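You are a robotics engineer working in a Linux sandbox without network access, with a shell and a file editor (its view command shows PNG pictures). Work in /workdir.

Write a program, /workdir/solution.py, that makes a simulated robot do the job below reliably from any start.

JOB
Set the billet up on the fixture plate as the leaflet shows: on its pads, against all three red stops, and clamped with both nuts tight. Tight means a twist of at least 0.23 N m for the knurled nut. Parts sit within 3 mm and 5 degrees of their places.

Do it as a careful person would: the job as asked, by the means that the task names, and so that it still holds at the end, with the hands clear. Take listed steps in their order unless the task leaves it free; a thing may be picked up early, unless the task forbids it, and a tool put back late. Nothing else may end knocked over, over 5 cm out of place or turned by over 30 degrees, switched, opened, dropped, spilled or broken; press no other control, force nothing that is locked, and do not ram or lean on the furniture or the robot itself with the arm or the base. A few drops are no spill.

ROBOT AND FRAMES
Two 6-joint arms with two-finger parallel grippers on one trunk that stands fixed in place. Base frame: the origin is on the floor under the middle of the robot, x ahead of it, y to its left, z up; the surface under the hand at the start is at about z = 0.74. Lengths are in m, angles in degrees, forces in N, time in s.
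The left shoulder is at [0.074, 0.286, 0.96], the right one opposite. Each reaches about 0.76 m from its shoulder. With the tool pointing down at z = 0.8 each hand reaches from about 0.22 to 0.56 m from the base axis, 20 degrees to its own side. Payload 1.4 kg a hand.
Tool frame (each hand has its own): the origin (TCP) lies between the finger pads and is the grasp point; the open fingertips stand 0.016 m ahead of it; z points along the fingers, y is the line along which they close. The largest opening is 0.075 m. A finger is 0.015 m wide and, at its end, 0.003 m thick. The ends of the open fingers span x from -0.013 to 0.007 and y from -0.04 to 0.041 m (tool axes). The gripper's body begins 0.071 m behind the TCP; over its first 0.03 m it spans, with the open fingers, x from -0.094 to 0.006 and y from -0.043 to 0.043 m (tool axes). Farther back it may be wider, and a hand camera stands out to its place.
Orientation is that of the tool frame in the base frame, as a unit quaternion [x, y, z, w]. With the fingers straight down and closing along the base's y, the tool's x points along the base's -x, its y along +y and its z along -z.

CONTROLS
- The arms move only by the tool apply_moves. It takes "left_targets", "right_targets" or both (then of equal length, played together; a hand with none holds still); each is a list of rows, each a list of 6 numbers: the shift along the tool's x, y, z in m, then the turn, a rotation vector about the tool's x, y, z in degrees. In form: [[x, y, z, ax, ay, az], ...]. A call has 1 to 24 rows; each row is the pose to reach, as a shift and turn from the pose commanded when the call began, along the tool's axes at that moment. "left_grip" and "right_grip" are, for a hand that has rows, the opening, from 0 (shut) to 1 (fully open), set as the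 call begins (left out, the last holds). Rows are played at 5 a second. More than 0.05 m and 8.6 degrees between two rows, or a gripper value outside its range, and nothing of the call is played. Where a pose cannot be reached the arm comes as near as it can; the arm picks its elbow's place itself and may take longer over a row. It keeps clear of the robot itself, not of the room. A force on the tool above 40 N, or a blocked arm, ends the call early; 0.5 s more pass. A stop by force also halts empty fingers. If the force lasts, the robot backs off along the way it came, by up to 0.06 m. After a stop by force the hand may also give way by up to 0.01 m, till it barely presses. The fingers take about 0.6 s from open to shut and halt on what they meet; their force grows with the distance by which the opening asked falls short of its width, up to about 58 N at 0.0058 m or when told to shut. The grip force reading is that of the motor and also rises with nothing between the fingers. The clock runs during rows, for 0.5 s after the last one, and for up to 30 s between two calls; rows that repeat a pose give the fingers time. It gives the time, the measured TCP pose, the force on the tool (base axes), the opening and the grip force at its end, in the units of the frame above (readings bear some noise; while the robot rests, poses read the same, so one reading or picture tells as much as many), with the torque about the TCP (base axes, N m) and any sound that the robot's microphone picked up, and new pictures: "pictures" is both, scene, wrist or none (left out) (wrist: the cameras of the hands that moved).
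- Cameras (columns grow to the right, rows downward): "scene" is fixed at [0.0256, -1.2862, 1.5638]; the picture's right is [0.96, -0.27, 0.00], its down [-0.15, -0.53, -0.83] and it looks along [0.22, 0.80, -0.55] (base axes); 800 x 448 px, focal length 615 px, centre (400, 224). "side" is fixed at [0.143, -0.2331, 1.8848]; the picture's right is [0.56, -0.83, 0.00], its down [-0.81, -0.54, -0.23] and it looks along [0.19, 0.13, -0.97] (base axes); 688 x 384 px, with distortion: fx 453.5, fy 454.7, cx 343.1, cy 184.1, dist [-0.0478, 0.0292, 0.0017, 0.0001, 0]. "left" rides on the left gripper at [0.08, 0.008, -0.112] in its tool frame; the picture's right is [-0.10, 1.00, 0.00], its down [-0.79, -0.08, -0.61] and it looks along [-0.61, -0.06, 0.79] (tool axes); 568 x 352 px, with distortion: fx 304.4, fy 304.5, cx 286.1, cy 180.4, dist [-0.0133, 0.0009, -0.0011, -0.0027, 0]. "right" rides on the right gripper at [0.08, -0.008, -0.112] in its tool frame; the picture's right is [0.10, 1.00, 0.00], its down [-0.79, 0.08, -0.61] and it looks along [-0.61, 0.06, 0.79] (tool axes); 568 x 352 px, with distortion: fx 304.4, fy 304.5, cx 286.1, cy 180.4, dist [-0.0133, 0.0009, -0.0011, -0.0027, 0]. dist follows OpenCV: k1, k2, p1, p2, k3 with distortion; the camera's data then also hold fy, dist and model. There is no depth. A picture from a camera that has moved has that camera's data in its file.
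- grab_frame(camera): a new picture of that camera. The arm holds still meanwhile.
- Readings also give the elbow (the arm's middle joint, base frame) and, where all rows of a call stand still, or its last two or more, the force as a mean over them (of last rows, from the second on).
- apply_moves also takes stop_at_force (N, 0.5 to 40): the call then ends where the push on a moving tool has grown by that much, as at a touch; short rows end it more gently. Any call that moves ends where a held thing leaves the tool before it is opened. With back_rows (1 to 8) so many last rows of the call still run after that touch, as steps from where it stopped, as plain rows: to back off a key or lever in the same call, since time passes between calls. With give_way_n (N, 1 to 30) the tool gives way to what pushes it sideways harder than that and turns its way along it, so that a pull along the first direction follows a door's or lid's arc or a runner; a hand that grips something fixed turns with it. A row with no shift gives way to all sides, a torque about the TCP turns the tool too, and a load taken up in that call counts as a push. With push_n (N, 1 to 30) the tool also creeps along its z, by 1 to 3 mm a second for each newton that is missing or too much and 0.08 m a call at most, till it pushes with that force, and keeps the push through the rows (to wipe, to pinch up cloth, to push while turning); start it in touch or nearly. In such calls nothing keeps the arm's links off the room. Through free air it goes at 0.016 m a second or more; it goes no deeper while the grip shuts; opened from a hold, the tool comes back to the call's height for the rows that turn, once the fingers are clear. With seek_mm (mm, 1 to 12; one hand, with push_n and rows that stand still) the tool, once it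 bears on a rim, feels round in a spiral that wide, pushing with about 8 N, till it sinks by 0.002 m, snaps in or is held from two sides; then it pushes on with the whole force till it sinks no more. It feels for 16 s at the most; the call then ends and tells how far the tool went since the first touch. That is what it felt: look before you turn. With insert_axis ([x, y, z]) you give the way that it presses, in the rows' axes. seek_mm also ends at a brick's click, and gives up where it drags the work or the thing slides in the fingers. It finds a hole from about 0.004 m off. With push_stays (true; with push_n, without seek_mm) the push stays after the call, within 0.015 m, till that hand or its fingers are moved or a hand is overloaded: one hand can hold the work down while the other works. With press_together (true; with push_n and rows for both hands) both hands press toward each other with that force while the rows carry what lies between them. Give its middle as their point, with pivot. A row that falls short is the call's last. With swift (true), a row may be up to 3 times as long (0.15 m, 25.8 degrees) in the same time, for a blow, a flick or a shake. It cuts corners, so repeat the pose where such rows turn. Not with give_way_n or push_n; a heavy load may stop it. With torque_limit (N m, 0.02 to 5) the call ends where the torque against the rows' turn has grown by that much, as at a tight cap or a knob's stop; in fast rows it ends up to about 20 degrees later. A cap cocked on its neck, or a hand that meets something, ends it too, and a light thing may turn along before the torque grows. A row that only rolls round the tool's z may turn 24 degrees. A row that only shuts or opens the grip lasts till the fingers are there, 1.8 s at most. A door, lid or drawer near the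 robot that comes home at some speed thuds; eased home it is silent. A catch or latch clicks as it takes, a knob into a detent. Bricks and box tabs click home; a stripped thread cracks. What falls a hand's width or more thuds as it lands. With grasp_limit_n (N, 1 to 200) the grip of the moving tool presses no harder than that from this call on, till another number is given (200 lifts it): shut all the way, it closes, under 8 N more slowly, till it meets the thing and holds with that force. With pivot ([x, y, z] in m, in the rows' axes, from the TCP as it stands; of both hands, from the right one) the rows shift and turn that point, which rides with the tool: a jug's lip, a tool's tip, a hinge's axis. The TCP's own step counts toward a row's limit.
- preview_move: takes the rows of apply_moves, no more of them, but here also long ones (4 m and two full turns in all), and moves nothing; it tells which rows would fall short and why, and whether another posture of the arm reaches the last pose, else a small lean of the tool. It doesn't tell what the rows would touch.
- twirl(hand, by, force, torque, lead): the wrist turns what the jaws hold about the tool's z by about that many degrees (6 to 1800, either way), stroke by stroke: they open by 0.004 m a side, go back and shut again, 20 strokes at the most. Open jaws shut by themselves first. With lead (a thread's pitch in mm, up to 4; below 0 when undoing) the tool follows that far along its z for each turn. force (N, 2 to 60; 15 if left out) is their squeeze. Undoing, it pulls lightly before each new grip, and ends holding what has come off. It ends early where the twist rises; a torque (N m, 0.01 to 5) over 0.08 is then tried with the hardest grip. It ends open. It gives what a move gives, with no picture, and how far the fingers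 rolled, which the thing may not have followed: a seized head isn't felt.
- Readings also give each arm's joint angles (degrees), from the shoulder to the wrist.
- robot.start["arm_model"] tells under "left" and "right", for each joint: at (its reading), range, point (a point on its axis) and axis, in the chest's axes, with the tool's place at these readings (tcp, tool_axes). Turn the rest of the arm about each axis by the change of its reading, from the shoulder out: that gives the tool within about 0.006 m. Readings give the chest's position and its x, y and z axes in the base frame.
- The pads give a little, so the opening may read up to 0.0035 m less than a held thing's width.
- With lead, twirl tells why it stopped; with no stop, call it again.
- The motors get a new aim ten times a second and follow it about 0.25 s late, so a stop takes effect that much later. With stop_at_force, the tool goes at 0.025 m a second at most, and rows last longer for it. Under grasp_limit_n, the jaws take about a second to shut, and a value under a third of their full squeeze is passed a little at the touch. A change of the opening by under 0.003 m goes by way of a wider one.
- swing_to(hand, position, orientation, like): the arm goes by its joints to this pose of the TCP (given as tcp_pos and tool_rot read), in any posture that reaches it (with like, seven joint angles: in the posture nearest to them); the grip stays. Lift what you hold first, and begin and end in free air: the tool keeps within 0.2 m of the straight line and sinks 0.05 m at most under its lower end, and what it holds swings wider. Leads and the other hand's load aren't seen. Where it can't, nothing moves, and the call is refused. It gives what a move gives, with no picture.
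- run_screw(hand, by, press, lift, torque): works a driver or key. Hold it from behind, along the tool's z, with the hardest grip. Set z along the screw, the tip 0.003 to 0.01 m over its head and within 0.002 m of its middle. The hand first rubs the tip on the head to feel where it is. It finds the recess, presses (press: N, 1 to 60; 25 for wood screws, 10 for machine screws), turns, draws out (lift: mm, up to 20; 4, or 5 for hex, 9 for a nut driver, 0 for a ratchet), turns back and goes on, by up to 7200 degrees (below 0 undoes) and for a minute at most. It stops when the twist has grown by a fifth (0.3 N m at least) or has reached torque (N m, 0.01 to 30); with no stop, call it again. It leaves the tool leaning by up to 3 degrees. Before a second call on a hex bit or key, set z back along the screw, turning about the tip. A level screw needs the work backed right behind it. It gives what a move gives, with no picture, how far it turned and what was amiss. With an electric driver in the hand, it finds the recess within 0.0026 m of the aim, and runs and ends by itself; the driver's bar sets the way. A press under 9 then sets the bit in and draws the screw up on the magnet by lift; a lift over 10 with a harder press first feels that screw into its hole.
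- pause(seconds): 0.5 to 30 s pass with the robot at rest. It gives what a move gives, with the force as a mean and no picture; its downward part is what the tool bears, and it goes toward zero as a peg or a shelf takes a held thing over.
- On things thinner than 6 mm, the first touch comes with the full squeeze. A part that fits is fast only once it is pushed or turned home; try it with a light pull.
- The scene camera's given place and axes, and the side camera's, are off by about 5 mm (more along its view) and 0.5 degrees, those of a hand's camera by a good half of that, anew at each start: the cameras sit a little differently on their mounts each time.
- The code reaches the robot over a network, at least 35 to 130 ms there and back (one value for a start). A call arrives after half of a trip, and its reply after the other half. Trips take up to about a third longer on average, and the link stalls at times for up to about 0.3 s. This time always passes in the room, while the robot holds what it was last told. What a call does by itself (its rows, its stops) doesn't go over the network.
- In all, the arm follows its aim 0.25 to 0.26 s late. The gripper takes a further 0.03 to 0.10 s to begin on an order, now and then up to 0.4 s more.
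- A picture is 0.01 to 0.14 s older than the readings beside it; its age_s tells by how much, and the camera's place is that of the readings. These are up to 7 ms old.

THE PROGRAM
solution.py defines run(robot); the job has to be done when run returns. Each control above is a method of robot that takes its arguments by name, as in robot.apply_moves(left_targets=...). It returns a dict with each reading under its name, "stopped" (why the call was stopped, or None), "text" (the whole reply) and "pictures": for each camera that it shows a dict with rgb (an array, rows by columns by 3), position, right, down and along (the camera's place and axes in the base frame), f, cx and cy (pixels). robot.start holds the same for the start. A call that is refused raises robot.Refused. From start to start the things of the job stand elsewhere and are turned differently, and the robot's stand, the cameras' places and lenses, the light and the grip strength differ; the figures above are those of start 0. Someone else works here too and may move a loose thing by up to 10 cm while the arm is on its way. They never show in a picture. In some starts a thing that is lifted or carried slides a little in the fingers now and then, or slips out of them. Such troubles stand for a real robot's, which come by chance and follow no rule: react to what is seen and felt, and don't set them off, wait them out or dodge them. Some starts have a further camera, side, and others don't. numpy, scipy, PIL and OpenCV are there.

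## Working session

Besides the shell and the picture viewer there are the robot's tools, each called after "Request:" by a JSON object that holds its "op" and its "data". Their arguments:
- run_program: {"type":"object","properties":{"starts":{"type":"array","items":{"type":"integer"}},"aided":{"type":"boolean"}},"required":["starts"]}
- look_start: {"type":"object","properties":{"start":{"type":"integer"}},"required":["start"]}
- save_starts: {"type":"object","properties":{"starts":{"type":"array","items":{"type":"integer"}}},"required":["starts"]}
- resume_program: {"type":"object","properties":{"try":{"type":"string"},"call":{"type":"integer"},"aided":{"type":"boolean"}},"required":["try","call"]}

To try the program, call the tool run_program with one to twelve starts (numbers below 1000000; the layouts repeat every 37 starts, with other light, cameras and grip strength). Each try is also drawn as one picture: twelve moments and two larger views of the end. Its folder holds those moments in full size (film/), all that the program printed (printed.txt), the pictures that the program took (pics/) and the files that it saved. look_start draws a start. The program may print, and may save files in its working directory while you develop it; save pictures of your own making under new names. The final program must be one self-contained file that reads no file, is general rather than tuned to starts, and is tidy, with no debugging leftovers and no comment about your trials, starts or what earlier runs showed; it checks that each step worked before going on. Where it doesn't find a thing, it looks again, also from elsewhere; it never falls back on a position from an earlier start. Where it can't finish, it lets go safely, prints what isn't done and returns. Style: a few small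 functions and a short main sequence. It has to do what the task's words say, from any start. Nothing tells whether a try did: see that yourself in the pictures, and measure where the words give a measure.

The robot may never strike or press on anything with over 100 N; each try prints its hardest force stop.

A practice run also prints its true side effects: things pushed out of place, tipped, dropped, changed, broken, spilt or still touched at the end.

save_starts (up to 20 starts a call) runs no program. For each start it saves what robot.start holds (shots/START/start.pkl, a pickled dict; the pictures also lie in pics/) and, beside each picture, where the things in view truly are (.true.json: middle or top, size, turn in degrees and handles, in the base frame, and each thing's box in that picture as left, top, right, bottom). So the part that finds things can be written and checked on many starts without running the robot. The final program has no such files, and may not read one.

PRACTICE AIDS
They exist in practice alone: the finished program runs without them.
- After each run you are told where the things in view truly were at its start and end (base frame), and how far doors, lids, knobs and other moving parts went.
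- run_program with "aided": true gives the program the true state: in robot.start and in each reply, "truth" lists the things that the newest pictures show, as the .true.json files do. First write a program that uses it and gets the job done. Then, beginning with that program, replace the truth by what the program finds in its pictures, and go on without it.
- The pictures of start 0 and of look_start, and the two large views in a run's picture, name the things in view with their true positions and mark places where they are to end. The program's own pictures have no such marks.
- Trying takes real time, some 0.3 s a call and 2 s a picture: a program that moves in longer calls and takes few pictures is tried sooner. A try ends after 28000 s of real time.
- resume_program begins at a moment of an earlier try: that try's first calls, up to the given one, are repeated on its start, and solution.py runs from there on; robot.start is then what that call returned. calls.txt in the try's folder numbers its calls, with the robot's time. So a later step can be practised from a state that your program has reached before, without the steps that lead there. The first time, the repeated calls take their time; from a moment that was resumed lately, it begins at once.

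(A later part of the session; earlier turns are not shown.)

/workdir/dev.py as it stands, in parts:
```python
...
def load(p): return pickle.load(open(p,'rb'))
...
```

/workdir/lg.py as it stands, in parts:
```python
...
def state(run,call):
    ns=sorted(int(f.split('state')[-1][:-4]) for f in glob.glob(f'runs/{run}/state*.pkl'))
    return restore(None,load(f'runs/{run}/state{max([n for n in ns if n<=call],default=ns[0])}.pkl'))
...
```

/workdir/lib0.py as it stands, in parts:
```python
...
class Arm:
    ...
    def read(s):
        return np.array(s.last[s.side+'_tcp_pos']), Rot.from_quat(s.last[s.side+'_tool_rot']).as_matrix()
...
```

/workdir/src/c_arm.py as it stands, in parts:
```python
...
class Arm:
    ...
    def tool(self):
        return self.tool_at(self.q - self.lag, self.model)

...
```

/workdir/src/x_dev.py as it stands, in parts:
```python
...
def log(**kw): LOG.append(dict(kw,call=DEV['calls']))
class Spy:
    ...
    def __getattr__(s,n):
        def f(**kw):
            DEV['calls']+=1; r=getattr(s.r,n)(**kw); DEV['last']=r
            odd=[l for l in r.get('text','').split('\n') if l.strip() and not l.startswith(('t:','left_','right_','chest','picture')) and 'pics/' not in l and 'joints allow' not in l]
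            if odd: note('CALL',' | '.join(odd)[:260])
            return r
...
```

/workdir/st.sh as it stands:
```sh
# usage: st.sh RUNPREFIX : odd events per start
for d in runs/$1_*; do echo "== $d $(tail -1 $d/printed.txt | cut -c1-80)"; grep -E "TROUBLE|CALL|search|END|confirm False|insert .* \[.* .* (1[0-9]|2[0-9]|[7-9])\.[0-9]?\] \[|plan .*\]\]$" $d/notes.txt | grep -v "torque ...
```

Request:
{"op": "run_program", "data": {"starts": [5,17,14,23,28,31,13,2], "aided": true}}

```text
start 5: the program ran to its end; ended at 2007 s after 934 calls; force stops 1, the hardest at 40 N; side effects: none; picture: runs/025_start5/film.png
truly, at the start (base frame, m): rest pad middle [0.32, 0.384, 0.753], turned 70.0 degrees; rest pad middle [0.404, 0.26, 0.761], turned -91.0 degrees; rest pad middle [0.286, 0.039, 0.753], turned -90.0 degrees; stop pin middle [0.287, 0.329, 0.762], turned 173.0 degrees; stop pin middle [0.441, 0.157, 0.748], turned -179.0 degrees; stop pin middle [0.311, 0.152, 0.762], turned -73.0 degrees; heel pillar middle [0.592, 0.14, 0.769], turned -119.0 degrees; heel pillar middle [0.52, -0.051, 0.769], turned -108.0 degrees; flat billet middle [0.583, -0.164, 0.755], turned -22.0 degrees; strap clamp middle [0.308, -0.392, 0.746], turned 51.0 degrees; clamp washer middle [0.569, -0.305, 0.76], turned -64.0 degrees; strap clamp middle [0.396, -0.298, 0.746], turned 169.0 degrees; clamp washer middle [0.594, -0.356, 0.76], turned -64.0 degrees; knurled nut middle [0.463, -0.231, 0.75], turned 17.0 degrees; knurled nut middle [0.46, -0.403, 0.75], turned -175.0 degrees; locator rack middle [0.454, 0.259, 0.75], turned -91.0 degrees
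truly, at the end (base frame, m): rest pad middle [0.4, -0.01, 0.764], turned 164.0 degrees; rest pad middle [0.42, -0.09, 0.764], turned -104.0 degrees; stop pin middle [0.42, 0.011, 0.774], turned 98.0 degrees; stop pin middle [0.46, -0.09, 0.774], turned 21.0 degrees; stop pin middle [0.461, -0.03, 0.774], turned -100.0 degrees; heel pillar middle [0.42, 0.07, 0.779], turned -179.0 degrees; heel pillar middle [0.42, -0.17, 0.78], turned -46.0 degrees; flat billet middle [0.424, -0.049, 0.793], turned 89.0 degrees; strap clamp middle [0.421, 0.034, 0.814], turned 90.0 degrees; clamp washer middle [0.419, -0.13, 0.822], turned 13.0 degrees; strap clamp middle [0.42, -0.135, 0.814], turned -88.0 degrees; clamp washer middle [0.42, 0.029, 0.822], turned -19.0 degrees; knurled nut middle [0.42, -0.13, 0.835], turned 157.0 degrees; knurled nut middle [0.42, 0.03, 0.835], turned -107.0 degrees; locator rack middle [0.454, 0.259, 0.75], turned -91.0 degrees; washer stand middle [0.578, -0.33, 0.751], turned -65.0 degrees
done
934 1403 123

start 17: the program ran to its end; ended at 1950 s after 883 calls; force stops 0; side effects: none; picture: runs/025_start17/film.png
truly, at the start (base frame, m): rest pad middle [0.337, 0.329, 0.753], turned 65.0 degrees; rest pad middle [0.305, 0.161, 0.753], turned -91.0 degrees; rest pad middle [0.432, 0.136, 0.761], turned -91.0 degrees; stop pin middle [0.318, 0.058, 0.762], turned -123.0 degrees; stop pin middle [0.292, -0.128, 0.762], turned 61.0 degrees; stop pin middle [0.356, 0.114, 0.762], turned 177.0 degrees; heel pillar middle [0.55, -0.089, 0.75], turned -114.0 degrees; heel pillar middle [0.585, 0.086, 0.769], turned 147.0 degrees; flat billet middle [0.601, -0.17, 0.755], turned 140.0 degrees; strap clamp middle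 [0.339, -0.449, 0.746], turned 21.0 degrees; clamp washer middle [0.607, -0.372, 0.76], turned -66.0 degrees; strap clamp middle [0.321, -0.363, 0.746], turned 31.0 degrees; clamp washer middle [0.629, -0.423, 0.76], turned -66.0 degrees; knurled nut middle [0.513, -0.333, 0.75], turned -59.0 degrees; knurled nut middle [0.491, -0.491, 0.75], turned 151.0 degrees; locator rack middle [0.484, 0.185, 0.75], turned -91.0 degrees
truly, at the end (base frame, m): rest pad middle [0.42, -0.14, 0.764], turned -92.0 degrees; stop pin middle [0.461, -0.08, 0.774], turned -154.0 degrees; stop pin middle [0.46, -0.14, 0.774], turned 46.0 degrees; stop pin middle [0.42, -0.039, 0.774], turned 116.0 degrees; heel pillar middle [0.42, -0.22, 0.779], turned 168.0 degrees; heel pillar middle [0.42, 0.02, 0.78], turned 101.0 degrees; flat billet middle [0.425, -0.099, 0.793], turned -91.0 degrees; strap clamp middle [0.419, -0.183, 0.814], turned -90.0 degrees; clamp washer middle [0.419, -0.18, 0.822], turned -54.0 degrees; strap clamp middle [0.42, -0.017, 0.814], turned 91.0 degrees; clamp washer middle [0.42, -0.02, 0.822], turned -4.0 degrees; knurled nut middle [0.42, -0.18, 0.835], turned -45.0 degrees; knurled nut middle [0.42, -0.02, 0.835], turned -98.0 degrees; locator rack middle [0.484, 0.185, 0.75], turned -91.0 degrees; washer stand middle [0.614, -0.396, 0.751], turned -66.0 degrees
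done
883 1330 114

start 14: the program ran to its end; ended at 1955 s after 920 calls; force stops 0; side effects: none; picture: runs/025_start14/film.png
truly, at the start (base frame, m): rest pad middle [0.319, 0.212, 0.759], turned -134.0 degrees; rest pad middle [0.277, 0.144, 0.753], turned -175.0 degrees; rest pad middle [0.282, 0.063, 0.753], turned 96.0 degrees; stop pin middle [0.409, 0.283, 0.762], turned 44.0 degrees; stop pin middle [0.235, 0.171, 0.762], turned 51.0 degrees; stop pin middle [0.539, 0.153, 0.762], turned -56.0 degrees; heel pillar middle [0.533, 0.024, 0.769], turned 110.0 degrees; heel pillar middle [0.385, 0.01, 0.769], turned 71.0 degrees; flat billet middle [0.493, -0.283, 0.755], turned 74.0 degrees; strap clamp middle [0.256, -0.532, 0.746], turned -37.0 degrees; clamp washer middle [0.528, -0.402, 0.76], turned -90.0 degrees; strap clamp middle [0.398, -0.445, 0.746], turned -111.0 degrees; clamp washer middle [0.527, -0.458, 0.76], turned -90.0 degrees; knurled nut middle [0.476, -0.404, 0.75], turned 90.0 degrees; knurled nut middle [0.401, -0.553, 0.75], turned -168.0 degrees; locator rack middle [0.39, 0.14, 0.75], turned -90.0 degrees
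truly, at the end (base frame, m): rest pad middle [0.35, -0.11, 0.764], turned 180.0 degrees; rest pad middle [0.37, -0.19, 0.764], turned -175.0 degrees; rest pad middle [0.39, -0.11, 0.764], turned 21.0 degrees; stop pin middle [0.37, -0.089, 0.774], turned -46.0 degrees; stop pin middle [0.41, -0.19, 0.774], turned 51.0 degrees; stop pin middle [0.411, -0.13, 0.774], turned -84.0 degrees; heel pillar middle [0.37, -0.03, 0.78], turned 50.0 degrees; heel pillar middle [0.37, -0.27, 0.779], turned -19.0 degrees; flat billet middle [0.374, -0.149, 0.793], turned 88.0 degrees; strap clamp middle [0.37, -0.064, 0.814], turned 91.0 degrees; clamp washer middle [0.37, -0.07, 0.822], turned -16.0 degrees; strap clamp middle [0.37, -0.236, 0.814], turned -90.0 degrees; clamp washer middle [0.369, -0.23, 0.822], turned -61.0 degrees; knurled nut middle [0.37, -0.07, 0.835], turned 178.0 degrees; knurled nut middle [0.37, -0.23, 0.835], turned -110.0 degrees; washer stand middle [0.526, -0.429, 0.751], turned -90.0 degrees
done
920 1368 113

start 23: the program ran to its end; ended at 927 s after 441 calls; force stops 2, the hardest at 40 N; side effects: none; picture: runs/025_start23/film.png
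truly, at the start (base frame, m): rest pad middle [0.43, 0.289, 0.753], turned 137.0 degrees; rest pad middle [0.399, 0.236, 0.753], turned -58.0 degrees; rest pad middle [0.381, 0.184, 0.753], turned 17.0 degrees; stop pin middle [0.401, 0.119, 0.762], turned 83.0 degrees; stop pin middle [0.425, -0.161, 0.762], turned 2.0 degrees; stop pin middle [0.502, 0.08, 0.762], turned -156.0 degrees; heel pillar middle [0.762, 0.086, 0.769], turned 72.0 degrees; heel pillar middle [0.387, -0.104, 0.769], turned -116.0 degrees; flat billet middle [0.651, -0.076, 0.755], turned -53.0 degrees; strap clamp middle [0.521, -0.439, 0.746], turned 145.0 degrees; clamp washer middle [0.664, -0.236, 0.76], turned -109.0 degrees; strap clamp middle [0.416, -0.381, 0.746], turned 115.0 degrees; clamp washer middle [0.645, -0.289, 0.76], turned -109.0 degrees; knurled nut middle [0.53, -0.281, 0.75], turned 162.0 degrees; knurled nut middle [0.515, -0.358, 0.75], turned -31.0 degrees; locator rack middle [0.54, 0.19, 0.75], turned -90.0 degrees
truly, at the end (base frame, m): rest pad middle [0.5, -0.06, 0.765], turned 151.0 degrees; rest pad middle [0.52, -0.14, 0.765], turned -163.0 degrees; rest pad middle [0.54, -0.06, 0.765], turned 61.0 degrees; stop pin middle [0.52, -0.04, 0.774], turned 128.0 degrees; stop pin middle [0.56, -0.14, 0.774], turned 6.0 degrees; stop pin middle [0.56, -0.08, 0.774], turned 70.0 degrees; heel pillar middle [0.762, 0.086, 0.769], turned 72.0 degrees; heel pillar middle [0.387, -0.104, 0.769], turned -116.0 degrees; flat billet middle [0.651, -0.076, 0.755], turned -53.0 degrees; strap clamp middle [0.521, -0.439, 0.746], turned 145.0 degrees; clamp washer middle [0.664, -0.236, 0.76], turned -109.0 degrees; strap clamp middle [0.416, -0.381, 0.746],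 turned 115.0 degrees; clamp washer middle [0.645, -0.289, 0.76], turned -109.0 degrees; knurled nut middle [0.53, -0.281, 0.75], turned 162.0 degrees; knurled nut middle [0.515, -0.358, 0.75], turned -32.0 degrees; washer stand middle [0.655, -0.262, 0.751], turned -109.0 degrees
a billet is not in its place
441 781 105

start 28: the program ran to its end; ended at 920 s after 450 calls; force stops 0; side effects: none; picture: runs/025_start28/film.png
truly, at the start (base frame, m): rest pad middle [0.526, 0.267, 0.753], turned -166.0 degrees; rest pad middle [0.571, 0.215, 0.76], turned 104.0 degrees; rest pad middle [0.505, 0.177, 0.753], turned 37.0 degrees; stop pin middle [0.458, 0.39, 0.762], turned -151.0 degrees; stop pin middle [0.406, 0.045, 0.762], turned -36.0 degrees; stop pin middle [0.424, 0.204, 0.762], turned -78.0 degrees; heel pillar middle [0.468, 0.206, 0.769], turned -4.0 degrees; heel pillar middle [0.436, 0.105, 0.769], turned -177.0 degrees; flat billet middle [0.674, -0.026, 0.755], turned 78.0 degrees; strap clamp middle [0.384, -0.335, 0.746], turned 115.0 degrees; clamp washer middle [0.697, -0.302, 0.76], turned -126.0 degrees; strap clamp middle [0.506, -0.383, 0.746], turned -57.0 degrees; clamp washer middle [0.664, -0.347, 0.76], turned -126.0 degrees; knurled nut middle [0.516, -0.275, 0.75], turned -136.0 degrees; knurled nut middle [0.627, -0.431, 0.75], turned 112.0 degrees
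truly, at the end (base frame, m): rest pad middle [0.52, -0.09, 0.765], turned 135.0 degrees; rest pad middle [0.54, -0.01, 0.765], turned 105.0 degrees; rest pad middle [0.5, -0.01, 0.765], turned -38.0 degrees; stop pin middle [0.52, 0.01, 0.774], turned 105.0 degrees; stop pin middle [0.56, -0.09, 0.774], turned -65.0 degrees; stop pin middle [0.56, -0.03, 0.774], turned -93.0 degrees; heel pillar middle [0.468, 0.206, 0.769], turned -4.0 degrees; heel pillar middle [0.436, 0.105, 0.769], turned -177.0 degrees; flat billet middle [0.674, -0.026, 0.755], turned 78.0 degrees; strap clamp middle [0.384, -0.335, 0.746], turned 115.0 degrees; clamp washer middle [0.697, -0.302, 0.76], turned -126.0 degrees; strap clamp middle [0.506, -0.383, 0.746], turned -57.0 degrees; clamp washer middle [0.664, -0.347, 0.76], turned -126.0 degrees; knurled nut middle [0.516, -0.275, 0.75], turned -136.0 degrees; knurled nut middle [0.627, -0.431, 0.75], turned 112.0 degrees; locator rack middle [0.647, 0.209, 0.75], turned -107.0 degrees
a billet is not in its place
450 813 118

start 31: the program ran to its end; ended at 847 s after 383 calls; force stops 0; side effects: none; picture: runs/025_start31/film.png
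truly, at the start (base frame, m): rest pad middle [0.446, 0.358, 0.753], turned 160.0 degrees; rest pad middle [0.484, 0.264, 0.76], turned -74.0 degrees; rest pad middle [0.428, 0.204, 0.753], turned -72.0 degrees; stop pin middle [0.657, 0.092, 0.762], turned -91.0 degrees; stop pin middle [0.629, 0.145, 0.762], turned 24.0 degrees; stop pin middle [0.393, 0.124, 0.762], turned -98.0 degrees; heel pillar middle [0.485, 0.11, 0.769], turned -99.0 degrees; heel pillar middle [0.4, 0.414, 0.769], turned -75.0 degrees; flat billet middle [0.684, -0.111, 0.755], turned -10.0 degrees; strap clamp middle [0.428, -0.2, 0.746], turned -76.0 degrees; clamp washer middle [0.653, -0.305, 0.76], turned -110.0 degrees; strap clamp middle [0.473, -0.416, 0.746], turned -97.0 degrees; clamp washer middle [0.633, -0.358, 0.76], turned -110.0 degrees; knurled nut middle [0.567, -0.244, 0.75], turned -54.0 degrees; knurled nut middle [0.558, -0.303, 0.75], turned -32.0 degrees; locator rack middle [0.559, 0.256, 0.75], turned -85.0 degrees
truly, at the end (base frame, m): rest pad middle [0.52, -0.09, 0.765], turned -126.0 degrees; rest pad middle [0.54, -0.01, 0.765], turned -120.0 degrees; rest pad middle [0.5, -0.01, 0.765], turned -148.0 degrees; stop pin middle [0.56, -0.03, 0.774], turned -106.0 degrees; stop pin middle [0.52, 0.01, 0.774], turned -51.0 degrees; stop pin middle [0.56, -0.09, 0.774], turned -128.0 degrees; heel pillar middle [0.485, 0.11, 0.769], turned -99.0 degrees; heel pillar middle [0.4, 0.414, 0.769], turned -75.0 degrees; flat billet middle [0.684, -0.111, 0.755], turned -10.0 degrees; strap clamp middle [0.428, -0.2, 0.746], turned -76.0 degrees; clamp washer middle [0.653, -0.305, 0.76], turned -110.0 degrees; strap clamp middle [0.473, -0.416, 0.746],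 turned -97.0 degrees; clamp washer middle [0.633, -0.358, 0.76], turned -110.0 degrees; knurled nut middle [0.567, -0.244, 0.75], turned -54.0 degrees; knurled nut middle [0.558, -0.303, 0.75], turned -32.0 degrees; washer stand middle [0.643, -0.331, 0.751], turned -110.0 degrees
a billet is not in its place
383 784 134

start 13: the program ran to its end; ended at 1852 s after 850 calls; force stops 0; side effects: none; picture: runs/025_start13/film.png
truly, at the start (base frame, m): rest pad middle [0.454, 0.408, 0.753], turned -140.0 degrees; rest pad middle [0.484, 0.217, 0.753], turned 93.0 degrees; rest pad middle [0.487, 0.109, 0.753], turned 128.0 degrees; stop pin middle [0.285, 0.357, 0.762], turned -40.0 degrees; stop pin middle [0.236, 0.05, 0.762], turned 60.0 degrees; stop pin middle [0.498, 0.421, 0.762], turned -14.0 degrees; heel pillar middle [0.499, 0.175, 0.769], turned 72.0 degrees; heel pillar middle [0.256, 0.2, 0.769], turned -118.0 degrees; flat billet middle [0.523, 0.008, 0.755], turned 55.0 degrees; strap clamp middle [0.351, -0.412, 0.746], turned -4.0 degrees; clamp washer middle [0.593, -0.268, 0.76], turned -88.0 degrees; strap clamp middle [0.296, -0.22, 0.746], turned -169.0 degrees; clamp washer middle [0.595, -0.324, 0.76], turned -88.0 degrees; knurled nut middle [0.532, -0.093, 0.75], turned -154.0 degrees; knurled nut middle [0.553, -0.203, 0.75], turned -40.0 degrees; locator rack middle [0.39, 0.29, 0.75], turned -90.0 degrees
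truly, at the end (base frame, m): rest pad middle [0.39, 0.04, 0.764], turned 175.0 degrees; rest pad middle [0.35, 0.04, 0.764], turned -27.0 degrees; rest pad middle [0.37, -0.04, 0.764], turned 67.0 degrees; stop pin middle [0.411, 0.02, 0.774], turned -83.0 degrees; stop pin middle [0.41, -0.04, 0.774], turned 74.0 degrees; stop pin middle [0.37, 0.061, 0.774], turned -118.0 degrees; heel pillar middle [0.37, -0.12, 0.779], turned 11.0 degrees; heel pillar middle [0.37, 0.12, 0.779], turned -44.0 degrees; flat billet middle [0.375, 0.001, 0.793], turned 90.0 degrees; strap clamp middle [0.371, 0.085, 0.814], turned 90.0 degrees; clamp washer middle [0.37, 0.08, 0.822], turned -30.0 degrees; strap clamp middle [0.369, -0.085, 0.814], turned -89.0 degrees; clamp washer middle [0.369, -0.081, 0.822], turned -42.0 degrees; knurled nut middle [0.37, 0.08, 0.835], turned -127.0 degrees; knurled nut middle [0.37, -0.08, 0.835], turned -17.0 degrees; locator rack middle [0.39, 0.29, 0.75], turned -90.0 degrees
done
850 1290 104

start 2: the program ran to its end; ended at 1209 s after 654 calls; force stops 0; side effects: none; picture: runs/025_start2/film.png
truly, at the start (base frame, m): rest pad middle [0.39, 0.355, 0.753], turned 75.0 degrees; rest pad middle [0.449, 0.186, 0.76], turned -13.0 degrees; rest pad middle [0.426, 0.116, 0.753], turned 58.0 degrees; stop pin middle [0.366, 0.14, 0.762], turned 38.0 degrees; stop pin middle [0.371, 0.061, 0.762], turned -113.0 degrees; stop pin middle [0.663, 0.061, 0.762], turned 68.0 degrees; heel pillar middle [0.614, 0.066, 0.769], turned -94.0 degrees; heel pillar middle [0.378, 0.248, 0.769], turned 55.0 degrees; flat billet middle [0.605, -0.152, 0.755], turned 111.0 degrees; strap clamp middle [0.356, -0.319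, 0.746], turned -112.0 degrees; clamp washer middle [0.579, -0.289, 0.76], turned -119.0 degrees; strap clamp middle [0.428, -0.456, 0.746], turned -21.0 degrees; clamp washer middle [0.552, -0.338, 0.76], turned -119.0 degrees; knurled nut middle [0.429, -0.337, 0.75], turned -11.0 degrees; knurled nut middle [0.707, -0.367, 0.75], turned 22.0 degrees; locator rack middle [0.503, 0.261, 0.75], turned -73.0 degrees
truly, at the end (base frame, m): rest pad middle [0.45, -0.01, 0.765], turned -30.0 degrees; rest pad middle [0.47, -0.09, 0.765], turned -87.0 degrees; rest pad middle [0.49, -0.01, 0.765], turned 104.0 degrees; stop pin middle [0.47, 0.011, 0.774], turned -9.0 degrees; stop pin middle [0.511, -0.09, 0.774], turned -128.0 degrees; stop pin middle [0.511, -0.03, 0.774], turned 99.0 degrees; heel pillar middle [0.47, -0.17, 0.78], turned -154.0 degrees; heel pillar middle [0.47, 0.07, 0.78], turned 101.0 degrees; flat billet middle [0.475, -0.049, 0.793], turned -91.0 degrees; strap clamp middle [0.471, -0.136, 0.814], turned -90.0 degrees; clamp washer middle [0.579, -0.289, 0.76], turned -119.0 degrees; strap clamp middle [0.471, 0.035, 0.814], turned 90.0 degrees; clamp washer middle [0.552, -0.338, 0.76], turned -119.0 degrees; knurled nut middle [0.429, -0.337, 0.75], turned -11.0 degrees; knurled nut middle [0.707, -0.367, 0.75], turned 22.0 degrees; washer stand middle [0.565, -0.314, 0.751], turned -119.0 degrees
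a strap is not in its place
654 978 115
```

```bash
cd /workdir; bash st.sh 025 170 22
```

```text
== runs/025_start13 850 1290 104
== runs/025_start14 920 1368 113
236 CALL heard: thud
237 CALL stopped in row 4 (left hand): the held thing left the tool; the commanded pose is now the measured one
239 TROUBLE the left arm was stopped on its way: stopped in row 4 (left hand): the held thing left the tool; the commanded pose is now the measured one
246 search 3 [(1.93, array([0.41 , 0.283, 0.762]), 1.0), (1.36, array([0.542, 0.153, 0.762]), 1.0)]
309 insert 0 0 [-1.   1.1] [-1.8  1.  10.7] [ 3. -3.  8.]
729 TROUBLE the nut was not picked up
737 search 3 [(1.29, array([ 0.4  , -0.549,  0.75 ]), 1.0)]
== runs/025_start17 883 1330 114
340 plan heel pillar right (-80, 0, 0) 0.6 11.2 [[0.3, 0.14, 0.75], [-0.0, -1.0, 0.0]]
== runs/025_start2 654 978 115
149 insert 0 0 [-0.5 -0.2] [ 1.8 -2.1 12.9] [ 2. -2.  7.]
336 confirm False [ 0.8  0.1 -0.2  0.   0.  -3.4]
494 insert 0 0 [-5.5 -4.1] [-6.  -4.7 23.1] [-6. -4. 11.]
503 insert 0 0 [-2.3 -3.5] [-3.6 -4.1 24.1] [ 1. -0. 10.]
511 CALL right hand out of reach, approached as far as the arm can: row 15 (row 15: joint 3 at its end (1 is at the shoulder); short by 0.004 m and 0.0 degrees)
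511 insert 1 0 [-8.3 -6.2] [-7.2 -3.6 23.8] [-2. -2. 10.]
519 CALL right hand out of reach, approached as far as the arm can: row 12 (row 12: joint 3 at its end (1 is at the shoulder); short by 0.004 m and 0.0 degrees)
522 CALL right hand out of reach, approached as far as the arm can: row 1 (row 1: joint 3 at its end (1 is at the shoulder); short by 0.006 m and 1.0 degrees)
522 TROUBLE the right arm was stopped on its way: out of reach
524 CALL right hand out of reach, approached as far as the arm can: row 3 (row 3: joint 3, 4 at its end (1 is at the shoulder); short by 0.024 m and 4.0 degrees)
524 TROUBLE the right arm was stopped on its way: out of reach
526 CALL right hand out of reach, approached as far as the arm can: row 1 (row 1: joint 3, 4 at its end (1 is at the shoulder); short by 0.03 m and 5.0 degrees)
529 CALL right hand out of reach, approached as far as the arm can: row 1 (row 1: joint 3, 4 at its end (1 is at the shoulder); short by 0.03 m and 5.0 degrees)
531 CALL right hand out of reach, approached as far as the arm can: row 1 (row 1: joint 3, 4 at its end (1 is at the shoulder); short by 0.026 m and 5.0 degrees)
533 CALL right hand out of reach, approached as far as the arm can: row 1 (row 1: joint 3, 4 at its end (1 is at the shoulder); short by 0.023 m and 6.0 degrees)
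535 CALL right hand out of reach, approached as far as the arm can: row 1 (row 1: joint 3, 4 at its end (1 is at the shoulder); short by 0.032 m and 4.0 degrees)
537 CALL right hand out of reach, approached as far as the arm can: row 1 (row 1: joint 3, 4 at its end (1 is at the shoulder); short by 0.024 m and 5.0 degrees)
539 CALL right hand out of reach, approached as far as the arm can: row 1 (row 1: joint 3, 4 at its end (1 is at the shoulder); short by 0.024 m and 5.0 degrees)
541 CALL right hand out of reach, approached as far as the arm can: row 1 (row 1: joint 3, 4 at its end (1 is at the shoulder); short by 0.029 m and 5.0 degrees)
543 CALL right hand out of reach, approached as far as the arm can: row 1 (row 1: joint 3, 4 at its end (1 is at the shoulder); short by 0.023 m and 4.0 degrees)
545 CALL right hand out of reach, approached as far as the arm can: row 1 (row 1: joint 3, 4 at its end (1 is at the shoulder); short by 0.019 m and 4.0 degrees)
547 CALL right hand out of reach, approached as far as the arm can: row 1 (row 1: joint 3, 4 at its end (1 is at the shoulder); short by 0.015 m and 5.0 degrees)
== runs/025_start23 441 781 105
157 insert 0 0 [ 0.2 -0.8] [ 4.4 -4.1 12.4] [ 1. -1.  4.]
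204 CALL stops so far: 1, the hardest at 40 N | stopped in row 7 (right hand): the force on the tool passed its limit at 40 N (the readings are from after the stop); the 
205 CALL stops so far: 1, the hardest at 40 N
206 CALL stops so far: 1, the hardest at 40 N
207 CALL stops so far: 1, the hardest at 40 N
208 CALL stops so far: 1, the hardest at 40 N
209 CALL stops so far: 1, the hardest at 40 N
210 CALL stops so far: 1, the hardest at 40 N
211 CALL stops so far: 1, the hardest at 40 N
212 CALL stops so far: 1, the hardest at 40 N
213 CALL stops so far: 1, the hardest at 40 N
214 CALL stops so far: 1, the hardest at 40 N
215 CALL stops so far: 1, the hardest at 40 N
216 CALL stops so far: 1, the hardest at 40 N
217 CALL stops so far: 1, the hardest at 40 N
218 CALL stops so far: 1, the hardest at 40 N
219 CALL stops so far: 1, the hardest at 40 N
220 CALL stops so far: 1, the hardest at 40 N
221 CALL stops so far: 1, the hardest at 40 N
222 CALL stops so far: 1, the hardest at 40 N
223 CALL stops so far: 1, the hardest at 40 N
224 CALL stops so far: 1, the hardest at 40 N
== runs/025_start28 450 813 118
155 TROUBLE no way was found to carry the pad
164 search 3 [(0.35, array([0.574, 0.219, 0.755]), 1.0)]
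175 search 7 [(0.4, array([0.574, 0.219, 0.755]), 1.0)]
237 search all [(0.48, array([0.574, 0.219, 0.755]), 1.0)]
237 plan pad left (15, 0, 0) 9.9 20.7 [[0.52, 0.07, 0.75], [0.0, 0.0, 1.0]]
397 insert 0 0 [-0.4  0.1] [ 7.6 -5.2 13.3] [ 6. -3.  3.]
411 TROUBLE no way was found to carry the billet
420 search 3 [(1.29, array([ 0.677, -0.02 ,  0.755]), 1.0)]
420 TROUBLE no way was found to carry the billet
430 search 3 [(1.3, array([ 0.677, -0.02 ,  0.755]), 1.0)]
430 TROUBLE no way was found to carry the billet
440 search 3 [(1.31, array([ 0.677, -0.02 ,  0.755]), 1.0)]
440 TROUBLE no way was found to carry the billet
450 search 3 [(1.3, array([ 0.677, -0.02 ,  0.755]), 1.0)]
450 TROUBLE no way was found to carry the billet
450 END Traceback (most recent call last):
== runs/025_start31 383 784 134
98 TROUBLE the pad is no longer where it was
106 search 3 [(1.5, array([0.429, 0.201, 0.753]), 1.0), (1.23, array([0.488, 0.258, 0.754]), 1.0), (1.12, array([0.467, 0.42 , 0.748]), 0.0)]
137 insert 0 0 [ 0.5 -0.1] [ 0.7 -0.9  9.1] [-6.  5.  8.]
185 TROUBLE no way was found to carry the pad
193 search 3 [(1.32, array([0.487, 0.26 , 0.755]), 1.0)]
217 insert 0 0 [-4.8  1.8] [-4.4  1.  10.7] [ 1. -1.  8.]
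341 TROUBLE no way was found to carry the billet
353 search 3 [(1.16, array([ 0.684, -0.114,  0.755]), 1.0)]
353 TROUBLE no way was found to carry the billet
363 search 3 [(1.17, array([ 0.685, -0.115,  0.755]), 1.0)]
363 TROUBLE no way was found to carry the billet
373 search 3 [(1.14, array([ 0.685, -0.115,  0.755]), 1.0)]
373 TROUBLE no way was found to carry the billet
383 search 3 [(1.16, array([ 0.684, -0.115,  0.755]), 1.0)]
383 TROUBLE no way was found to carry the billet
383 END Traceback (most recent call last):
== runs/025_start5 934 1403 123
152 insert 0 0 [1.1 0.7] [ 2.6 -0.3 12.4] [ 3. -3.  8.]
197 plan stop left (90, 0, 0) 0.5 11.3 [[0.29, 0.13, 0.75], [-0.0, -1.0, 0.0]]
251 CALL stops so far: 1, the hardest at 40 N | stopped in row 4 (left hand): the force on the tool passed its limit at 40 N (the readings are from after the stop); the c
251 TROUBLE the left arm was stopped on its way: stopped in row 4 (left hand): the force on the tool passed its limit at 40 N (the readings are from after the stop); the 
252 CALL stops so far: 1, the hardest at 40 N
253 CALL stops so far: 1, the hardest at 40 N
254 CALL stops so far: 1, the hardest at 40 N
255 CALL stops so far: 1, the hardest at 40 N
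256 CALL stops so far: 1, the hardest at 40 N
257 CALL stops so far: 1, the hardest at 40 N
258 CALL stops so far: 1, the hardest at 40 N
259 CALL stops so far: 1, the hardest at 40 N
260 CALL stops so far: 1, the hardest at 40 N
261 CALL stops so far: 1, the hardest at 40 N
262 CALL stops so far: 1, the hardest at 40 N
262 search 3 [(1.7, array([0.295, 0.105, 0.748]), 0.0), (1.39, array([0.311, 0.156, 0.762]), 1.0), (1.26, array([0.419, 0.015, 0.774]), 1.0)]
263 CALL stops so far: 1, the hardest at 40 N
264 CALL stops so far: 1, the hardest at 40 N
265 CALL stops so far: 1, the hardest at 40 N
266 CALL stops so far: 1, the hardest at 40 N
267 CALL stops so far: 1, the hardest at 40 N
268 CALL stops so far: 1, the hardest at 40 N
```

```bash
cd /workdir; sed -i "s/'chest','picture'))/'chest','picture','stops so far'))/" src/x_dev.py; sed -i 's/grep -v "torque grew"/grep -vE "torque grew|hardest at [0-9]+ N$"/' st.sh; for s in 23 5; do echo == $s; grep -vE "hardest at [0-9]+ N$" runs/025_start$s/notes.txt | awk '$1>=185 && $1<=300' | cut -c1-260; done; echo; grep -vE "hardest at [0-9]+ N$" runs/025_start23/notes.txt | awk '$1>=380' | cut -c1-200 | head -20; echo == 2;  awk '$1>=455 && $1<=522' runs/025_start2/notes.txt | cut -c1-200
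```

```text
== 23
187 refine [1.33 1.57 1.28] [ 0.2 -0.1 -0.4]
193 gripped 0.0145 [3.7 0.5 1.9]
199 plugs 35
199 line up [ 0.8 -0.3 -0.2] [1.15 1.03 0.47 0.49 0.5 ] [-1.4 -0.1 -0.7]
204 CALL stops so far: 1, the hardest at 40 N | stopped in row 7 (right hand): the force on the tool passed its limit at 40 N (the readings are from after the stop); the commanded pose is now the measured one
204 insert 0 0 [-0.   0.5] [-1.4  0.2  1.3] [-1. -0.  0.]
206 --- checkpoint
212 plugs 46
212 plugs 29
212 refine [2.   1.98] [ 0.4 -0.  -0.7]
212 confirm True [ 0.4 -0.  -0.7  0.   0.   0. ]
212 --- checkpoint
212 plan stop right (10, 0, 0) 0.3 0.7 direct
220 approach [(1.44, array([0.8, 0.3, 0.2]))]
220 refine [1.89 1.81] [ 0.   0.1 -0.2]
224 refine [1.89 1.82 1.64] [-0.1  0.1 -0.5]
227 gripped 0.0149 [ 0.6 -0.9  1.1]
232 plugs 33
232 line up [2.4 0.6 0.2] [0.88 1.27 1.31 1.52 1.62] [ 1.7  0.4 10.6]
239 insert 0 0 [-3.1 -1.9] [-5.6 -2.6 11.6] [2. 0. 6.]
241 plugs 37
241 line up [2.3 0.3 0.6] [1.36 1.43 1.44 1.14 1.  ] [ 0.5 -0.2  0.2]
248 insert 0 0 [-0.2 -0.9] [-1.1 -0.7 -1.5] [3. 1. 4.]
250 --- checkpoint
257 plugs 25
257 plugs 39
257 refine [1.88 1.95] [ 0.1 -0.4 -1. ]
257 confirm True [ 0.1 -0.4 -1.   0.   0.   0. ]
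257 --- checkpoint
257 plan stop right (15, 0, 0) 0.5 1.6 direct
265 approach [(1.66, array([ 0.9,  0.8, -0.9]))]
265 refine [2.25 1.88] [-0.   0.1 -0.3]
269 refine [2.25 1.88 1.76] [-0.2  0.2 -0.2]
271 gripped 0.0149 [-0.5 -1.1 -0.1]
276 plugs 26
276 line up [ 0.4 -0.1 -0.2] [1.31 1.54 1.63 0.87 0.89] [-0.6  0.1  0.4]
283 insert 0 0 [ 0.8 -0.3] [0.8 0.8 1.2] [ 1. -0.  1.]
285 --- checkpoint
292 CALL stops so far: 2, the hardest at 40 N | stopped in row 4 (right hand): the force on the tool passed its limit at 40 N (the readings are from after the stop); the commanded pose is now the measured one
292 TROUBLE the right arm was stopped on its way: stopped in row 4 (right hand): the force on the tool passed its limit at 40 N (the readings are from after the stop); the commanded pose is now the measured one
292 --- checkpoint
== 5
187 plugs 47
187 line up [ 0.5  0.1 -0.4] [1.55 1.61 1.66 0.78 0.62] [-0.5 -0.  -0.3]
190 insert 0 0 [-0.1 -0. ] [-0.3 -0.1 -1.5] [-2.  2.  3.]
192 --- checkpoint
197 plugs 46
197 plugs 57
197 refine [1.89 1.87] [-0.1  0.2 -0.4]
197 confirm True [-0.1  0.2 -0.4  0.   0.   0. ]
197 --- checkpoint
197 plan stop left (90, 0, 0) 0.5 11.3 [[0.29, 0.13, 0.75], [-0.0, -1.0, 0.0]]
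203 approach [(1.79, array([-0.4, -0.7,  0.4]))]
203 refine [1.89 1.81] [-0.2  0.1  0.4]
208 refine [1.89 1.79 1.69] [-0.  -0.1  0.5]
209 gripped 0.015 [0.8 0.6 0.1]
217 --- checkpoint
217 plan stop left (0, 0, 0) 0.1 0.6 direct
223 approach [(2.12, array([ 0.2, -0.3,  0.1]))]
223 refine [2.48 2.17] [0.  0.  0.1]
227 refine [2.47 2.16 1.93] [-0.1  0.  -0.3]
230 gripped 0.0148 [0.7 0.2 0.1]
235 plugs 45
235 line up [-0.2 -0.2 -0.5] [1.16 1.28 1.4  0.96 0.6 ] [-1.   0.   0.4]
242 insert 0 0 [-0.6  0.1] [ 0.3 -0.6 -1.5] [-0. -0. -0.]
244 --- checkpoint
251 CALL stops so far: 1, the hardest at 40 N | stopped in row 4 (left hand): the force on the tool passed its limit at 40 N (the readings are from after the stop); the commanded pose is now the measured one
251 TROUBLE the left arm was stopped on its way: stopped in row 4 (left hand): the force on the tool passed its limit at 40 N (the readings are from after the stop); the commanded pose is now the measured one
251 --- checkpoint
262 search 3 [(1.7, array([0.295, 0.105, 0.748]), 0.0), (1.39, array([0.311, 0.156, 0.762]), 1.0), (1.26, array([0.419, 0.015, 0.774]), 1.0)]
269 plugs 56
269 plugs 52
269 refine [2.72 1.83] [-0.6  0.  -0.9]
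269 confirm True [ 0.1 -0.4 -1.6  0.   0.   0. ]
269 --- checkpoint
269 plan stop right (10, 0, 0) 0.3 0.6 direct
278 approach [(1.89, array([-0.6,  0.8, -1.1]))]
278 refine [2.42 2.08] [ 0.1 -0.1 -0.5]
283 refine [2.44 2.   2.18] [0.  0.2 0.8]
285 gripped 0.0148 [0.7 0.2 1.5]
290 plugs 31
290 line up [-0.2 -0.1  0.1] [2.01 2.08 1.39 0.72 0.65] [-0.6  0.2 -0.3]
297 insert 0 0 [0.8 0.4] [ 1.7  0.6 -1.9] [-1. -1.  1.]
299 --- checkpoint

381 insert 0 0 [0.6 0. ] [0.9 1.7 9.4] [-4. -3.  8.]
383 plugs 18
383 line up [-0.5  0.6 -0.8] [1.55 1.64 0.8  0.75 0.77] [0.1 0.2 0.1]
388 insert 0 0 [-0.4 -0.1] [ 0.7 -0.1 -0.3] [-2. -0.  3.]
390 --- checkpoint
397 plugs 23
397 plugs 48
397 refine [1.8 2.4] [ 0.3 -0.2 -0.8]
397 confirm True [ 0.3 -0.2 -0.8  0.   0.   0. ]
397 --- checkpoint
397 TROUBLE no way was found to carry the billet
397 --- checkpoint
408 search 3 [(1.26, array([ 0.648, -0.079,  0.755]), 1.0)]
408 TROUBLE no way was found to carry the billet
408 --- checkpoint
419 search 3 [(1.32, array([ 0.648, -0.08 ,  0.755]), 1.0)]
419 TROUBLE no way was found to carry the billet
419 --- checkpoint
430 search 3 [(1.33, array([ 0.648, -0.08 ,  0.755]), 1.0)]
430 TROUBLE no way was found to carry the billet
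== 2
461 insert 0 0 [-0.  -0.7] [ 0.9 -0.6 -0.2] [-0. -0. -1.]
463 --- checkpoint
468 plugs 44
468 plugs 21
468 refine [1.69 2.14] [ 0.6 -0.8  0.2]
468 confirm True [-0.8 -0.6  0.2  0.   0.   0. ]
468 --- checkpoint
468 plan strap right (15, 180, -3) 0.5 1.5 direct
475 approach [(1.02, array([-0.4, -0.5, -0.1]))]
475 refine [1.93 2.04 1.76] [ 0.  -0.   0.1]
479 refine [1.93 2.03 1.76 1.98] [-0.1  0.  -0.2]
482 gripped 0.0255 [-0.2  0.6  0.1]
487 plugs 18
487 line up [ 2.2 -0.2  0.6] [1.71 1.58 1.25 0.73 0.64] [-0.2 -0.1 -0.1]
494 insert 0 0 [-5.5 -4.1] [-6.  -4.7 23.1] [-6. -4. 11.]
496 plugs 19
496 line up [1.8 0.7 0.2] [1.64 1.54 1.18 0.58 0.32] [-0.  -0.1 -0. ]
503 insert 0 0 [-2.3 -3.5] [-3.6 -4.1 24.1] [ 1. -0. 10.]
511 CALL right hand out of reach, approached as far as the arm can: row 15 (row 15: joint 3 at its end (1 is at the shoulder); short by 0.004 m and 0.0 degrees)
511 insert 1 0 [-8.3 -6.2] [-7.2 -3.6 23.8] [-2. -2. 10.]
519 CALL right hand out of reach, approached as far as the arm can: row 12 (row 12: joint 3 at its end (1 is at the shoulder); short by 0.004 m and 0.0 degrees)
519 insert -1 0 [1.  0.7] [ 0.6 -0.9 -0.5] [-1.  0.  3.]
521 --- checkpoint
522 CALL right hand out of reach, approached as far as the arm can: row 1 (row 1: joint 3 at its end (1 is at the shoulder); short by 0.006 m and 1.0 degrees)
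522 TROUBLE the right arm was stopped on its way: out of reach
522 --- checkpoint
```

```bash
cd /workdir; ls runs/025_start2 | head; sed -n '509,526p' runs/025_start2/calls.txt | cut -c1-300; grep -E "^(511|519|522|524) CALL" runs/025_start2/notes.txt; sed -n '290,294p' runs/025_start23/calls.txt | cut -c1-250; ls runs/025_start2/pics | tail -3
```

```text
calls.txt
film
film.png
log.pkl
notes.txt
pics
printed.txt
solution.py
state115.pkl
state123.pkl
509 1011.5 s apply_moves
510 1013.1 s apply_moves
511 1016.7 s apply_moves
512 1017.5 s apply_moves
513 1019.2 s apply_moves
514 1021.8 s apply_moves
515 1024.4 s apply_moves
516 1028.2 s apply_moves
517 1031.2 s apply_moves
518 1033.5 s apply_moves
519 1036.5 s apply_moves
520 1037.9 s apply_moves
521 1040.6 s apply_moves
522 1041.4 s apply_moves
523 1042.5 s apply_moves
524 1043.7 s apply_moves
525 1044.5 s apply_moves
526 1045.2 s apply_moves
511 CALL right hand out of reach, approached as far as the arm can: row 15 (row 15: joint 3 at its end (1 is at the shoulder); short by 0.004 m and 0.0 degrees)
519 CALL right hand out of reach, approached as far as the arm can: row 12 (row 12: joint 3 at its end (1 is at the shoulder); short by 0.004 m and 0.0 degrees)
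522 CALL right hand out of reach, approached as far as the arm can: row 1 (row 1: joint 3 at its end (1 is at the shoulder); short by 0.006 m and 1.0 degrees)
524 CALL right hand out of reach, approached as far as the arm can: row 3 (row 3: joint 3, 4 at its end (1 is at the shoulder); short by 0.024 m and 4.0 degrees)
290 584.2 s apply_moves
291 587.4 s apply_moves
292 588.9 s apply_moves
293 590.3 s apply_moves
294 593.5 s apply_moves
707_left.png
709_left.json
709_left.png
```

```bash
cd /workdir; cat > tmp/x.py <<'EOF'
exec(open('lg.py').read())
L=load('runs/025_start2/log.pkl')
for l in L:
    if 440<=l['call']<=522:
        if 'settle' in l: print(l['call'],l['side'],l['settle'],l['bias'],l['miss']*1e3)
        if 'view' in l: print(l['call'],'view q',l['view']['q'])
B=state('025_start2',521); A=B.arms[0]; print(A.q,A.goal,A.model)
for r,c in(('025_start23',292),('025_start5',251),('025_start23',206)):
    B=state(r,c)
    for A in B.arms: print(r,c,A.side,A.q,A.tool[:3,3],A.parked)
EOF
python - < tmp/x.py; python - <<'EOF'
import pickle
S=pickle.load(open('/workdir/shots/0/start.pkl','rb')) if __import__('os').path.exists('/workdir/shots/0/start.pkl') else None
import glob
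S=pickle.load(open(glob.glob('/workdir/shots/*/start.pkl')[0],'rb'))
for j in S['arm_model']['right']['joints'] if 'joints' in S['arm_model']['right'] else [S['arm_model']['right']]: print(j)
EOF
```

```text
440 view q [-0.46 42.91 74.15 80.94  1.89 -3.65]
442 view q [  4.88  20.27 123.12  35.31   1.67 -65.71]
444 right 0 [0. 0. 0. 0. 0. 0.] [-1.01  0.08  1.66]
445 right 0 [0. 0. 0. 0. 0. 0.] [0.4  0.22 1.85]
446 view q [  5.15  27.39 126.36  24.07   1.61 -66.04]
447 right 0 [0. 0. 0. 0. 0. 0.] [0.1  0.46 2.06]
448 right 1 [-0.13  0.36 -0.13 -0.04 -0.13 -0.11] [0.07 0.96 0.62]
454 view q [ 28.07  44.07  68.49  65.43   0.71 -65.44]
455 right 0 [0. 0. 0. 0. 0. 0.] [-2.07  0.79 -3.02]
456 right 1 [-0.08 -0.01 -0.46  0.32  0.19 -0.12] [-1.02  1.3  -0.83]
457 right 2 [-0.16 -0.19 -0.26  0.1   0.38 -0.13] [-1.01  1.3  -1.12]
458 right 3 [-0.24 -0.4  -0.05 -0.12  0.57 -0.14] [-1.45  0.51 -2.32]
459 right 4 [-0.27 -0.54 -0.17 -0.11  0.77 -0.09] [0.4  0.63 1.15]
460 right 5 [-0.28 -0.52 -0.01 -0.22  0.85  0.01] [-0.05 -0.71 -0.44]
466 view q [24.18 29.16 73.28 65.69  0.19 -9.59]
468 view q [19.05 39.57 55.74 82.37  0.98 90.19]
470 view q [  1.8   49.55  68.19  77.04  26.68 -57.53]
473 view q [-24.95  26.23  93.06  58.03  -7.63 -88.35]
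475 view q [-22.9   30.62 104.29  27.3    1.    -5.08]
477 right 0 [0. 0. 0. 0. 0. 0.] [-0.41 -0.2   3.05]
478 right 0 [0. 0. 0. 0. 0. 0.] [ 0.56 -0.02  2.88]
479 view q [-22.84  37.08 107.36  17.75   1.05  -4.87]
480 right 0 [0. 0. 0. 0. 0. 0.] [0.44 0.05 3.15]
481 right 1 [ 0.12  0.46 -0.22  0.06  0.34 -0.01] [-0.36 -0.44  0.04]
487 view q [ 40.62  67.44  24.02  76.22 -10.48 -51.3 ]
488 right 0 [0. 0. 0. 0. 0. 0.] [-3.22 -0.15 -3.21]
489 right 1 [-0.17  1.68 -2.    1.96 -0.08 -0.16] [-5.72 -2.01 -3.78]
490 right 2 [-0.33  2.   -2.    2.   -0.07 -0.26] [-5.83 -3.29 -4.08]
491 right 3 [-0.4   2.   -2.    2.    0.02 -0.35] [-4.82 -3.07 -4.33]
492 right 4 [-0.43  2.   -2.    1.73  0.13 -0.32] [-4.95 -3.58 -4.59]
493 right 5 [-0.44  2.   -2.    1.72  0.24 -0.26] [-5.49 -4.11 -4.97]
496 view q [ 40.34  68.93  23.77  76.27 -10.82 -51.98]
497 right 0 [-0.44  2.   -2.    1.72  0.24 -0.26] [-4.94 -5.93 -8.62]
498 right 1 [-0.33  0.55 -0.42 -0.13  0.29 -0.29] [-0.21 -1.9  -5.92]
499 right 2 [-0.22  1.49 -2.    1.47  0.33 -0.3 ] [ 0.23 -1.62 -8.1 ]
500 right 3 [-0.11  1.03 -2.    1.8   0.37 -0.26] [-1.92 -4.06 -3.41]
501 right 4 [-0.04  0.48 -1.4   0.88  0.17 -0.22] [-1.69 -3.38 -3.24]
502 right 5 [ 0.01  1.24 -2.    1.56 -0.01 -0.18] [-2.34 -3.45 -3.12]
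505 right 0 [ 0.01  1.24 -2.    1.56 -0.01 -0.18] [-5.75 -6.62  1.4 ]
506 right 1 [ 0.06  2.   -2.    2.   -0.16 -0.17] [-5.82 -6.52 -2.87]
507 right 2 [ 0.11  2.   -2.    2.   -0.25 -0.07] [-6.05 -6.46 -3.21]
508 right 3 [ 0.16  2.   -2.    2.   -0.3   0.04] [-12.1  -10.05  -2.7 ]
509 right 4 [ 0.16  1.32 -2.    0.54 -0.22  0.12] [-3.89 -2.29 -2.73]
510 right 5 [ 0.14  2.   -2.    2.   -0.13 -0.07] [-8.31 -6.17 -7.27]
513 right 0 [ 0.14  2.   -2.    2.   -0.13 -0.07] [-6.19 -0.44 -6.31]
514 right 1 [-0.15  1.62 -2.    1.55 -0.18 -0.41] [-5.15  0.49 -5.5 ]
515 right 2 [-0.43  0.95 -1.5   0.87 -0.18 -0.63] [  1.49   1.74 -30.34]
516 right 3 [-0.5  -1.85 -0.72  1.86 -0.18 -0.29] [  0.03  -0.68 -20.38]
517 right 4 [-0.47 -2.   -2.    2.   -0.07  0.13] [  0.99   0.37 -16.38]
518 right 5 [-0.43 -2.   -2.    2.    0.04  0.17] [  0.95   0.67 -16.58]
[ 40.    64.44  23.42  72.81 -10.61 -52.15] [ 40.24  66.64  23.2   73.78 -11.07 -52.04] [-0.07  0.71  0.11  1.96 -1.56  3.19  0.37  0.07  1.1  -0.55  0.   -0.   -0.   -0.49  0.08  0.18  0.01 -0.   -0.   -0.05 -1.17]
025_start23 292 right [ 32.01  67.22  29.65  77.53 -11.21 -73.47] [ 0.51 -0.04  0.85] False
025_start23 292 left [ 34.66  -2.92 102.38  70.79  -0.8    0.05] [0.27 0.45 1.  ] True
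025_start5 251 right [-34.14  -4.03 103.13  70.75   2.61  -2.05] [ 0.27 -0.44  1.  ] True
025_start5 251 left [ -30.16   43.27   74.46   61.77    2.17 -107.1 ] [0.43 0.03 0.85] False
025_start23 206 right [26.1  44.92 78.46 43.87 31.9  66.29] [ 0.51 -0.14  0.83] False
025_start23 206 left [ 34.66  -2.92 102.38  70.79  -0.8    0.05] [0.27 0.45 1.  ] True
{'at': [29.17, 12.88, 0.0, 85.9, 80.68, 90.15, 29.2], 'range': [[-148.0, 173.0], [-88.0, 118.0], [0.0, 0.0], [2.0, 175.0], [-88.0, 88.0], [2.0, 178.0], [-118.0, 118.0]], 'point': [[0.06, -0.3, -0.0409], [0.0775, -0.2902, 0.0], [0.0775, -0.2902, 0.0], [0.1288, -0.2615, 0.2574], [0.3482, -0.1391, 0.2793], [0.3833, -0.1195, 0.2057], [0.3492, -0.1387, 0.17]], 'axis': [[0.0, 0.0, 1.0], [-0.4875, 0.8731, 0.0], [0.0, 0.0, 0.0], [-0.4875, 0.8731, 0.0], [-0.4875, 0.8731, 0.0], [-0.8731, -0.4874, -0.0095], [0.0095, 0.0024, -1.0]], 'slides': [False, False, False, False, False, False, False], 'tcp': [0.3064, -0.1383, 0.0386], 'tool_axes': [[-1.0, 0.0006, -0.0095], [0.0005, 1.0, 0.0024], [0.0095, 0.0024, -1.0]]}
```

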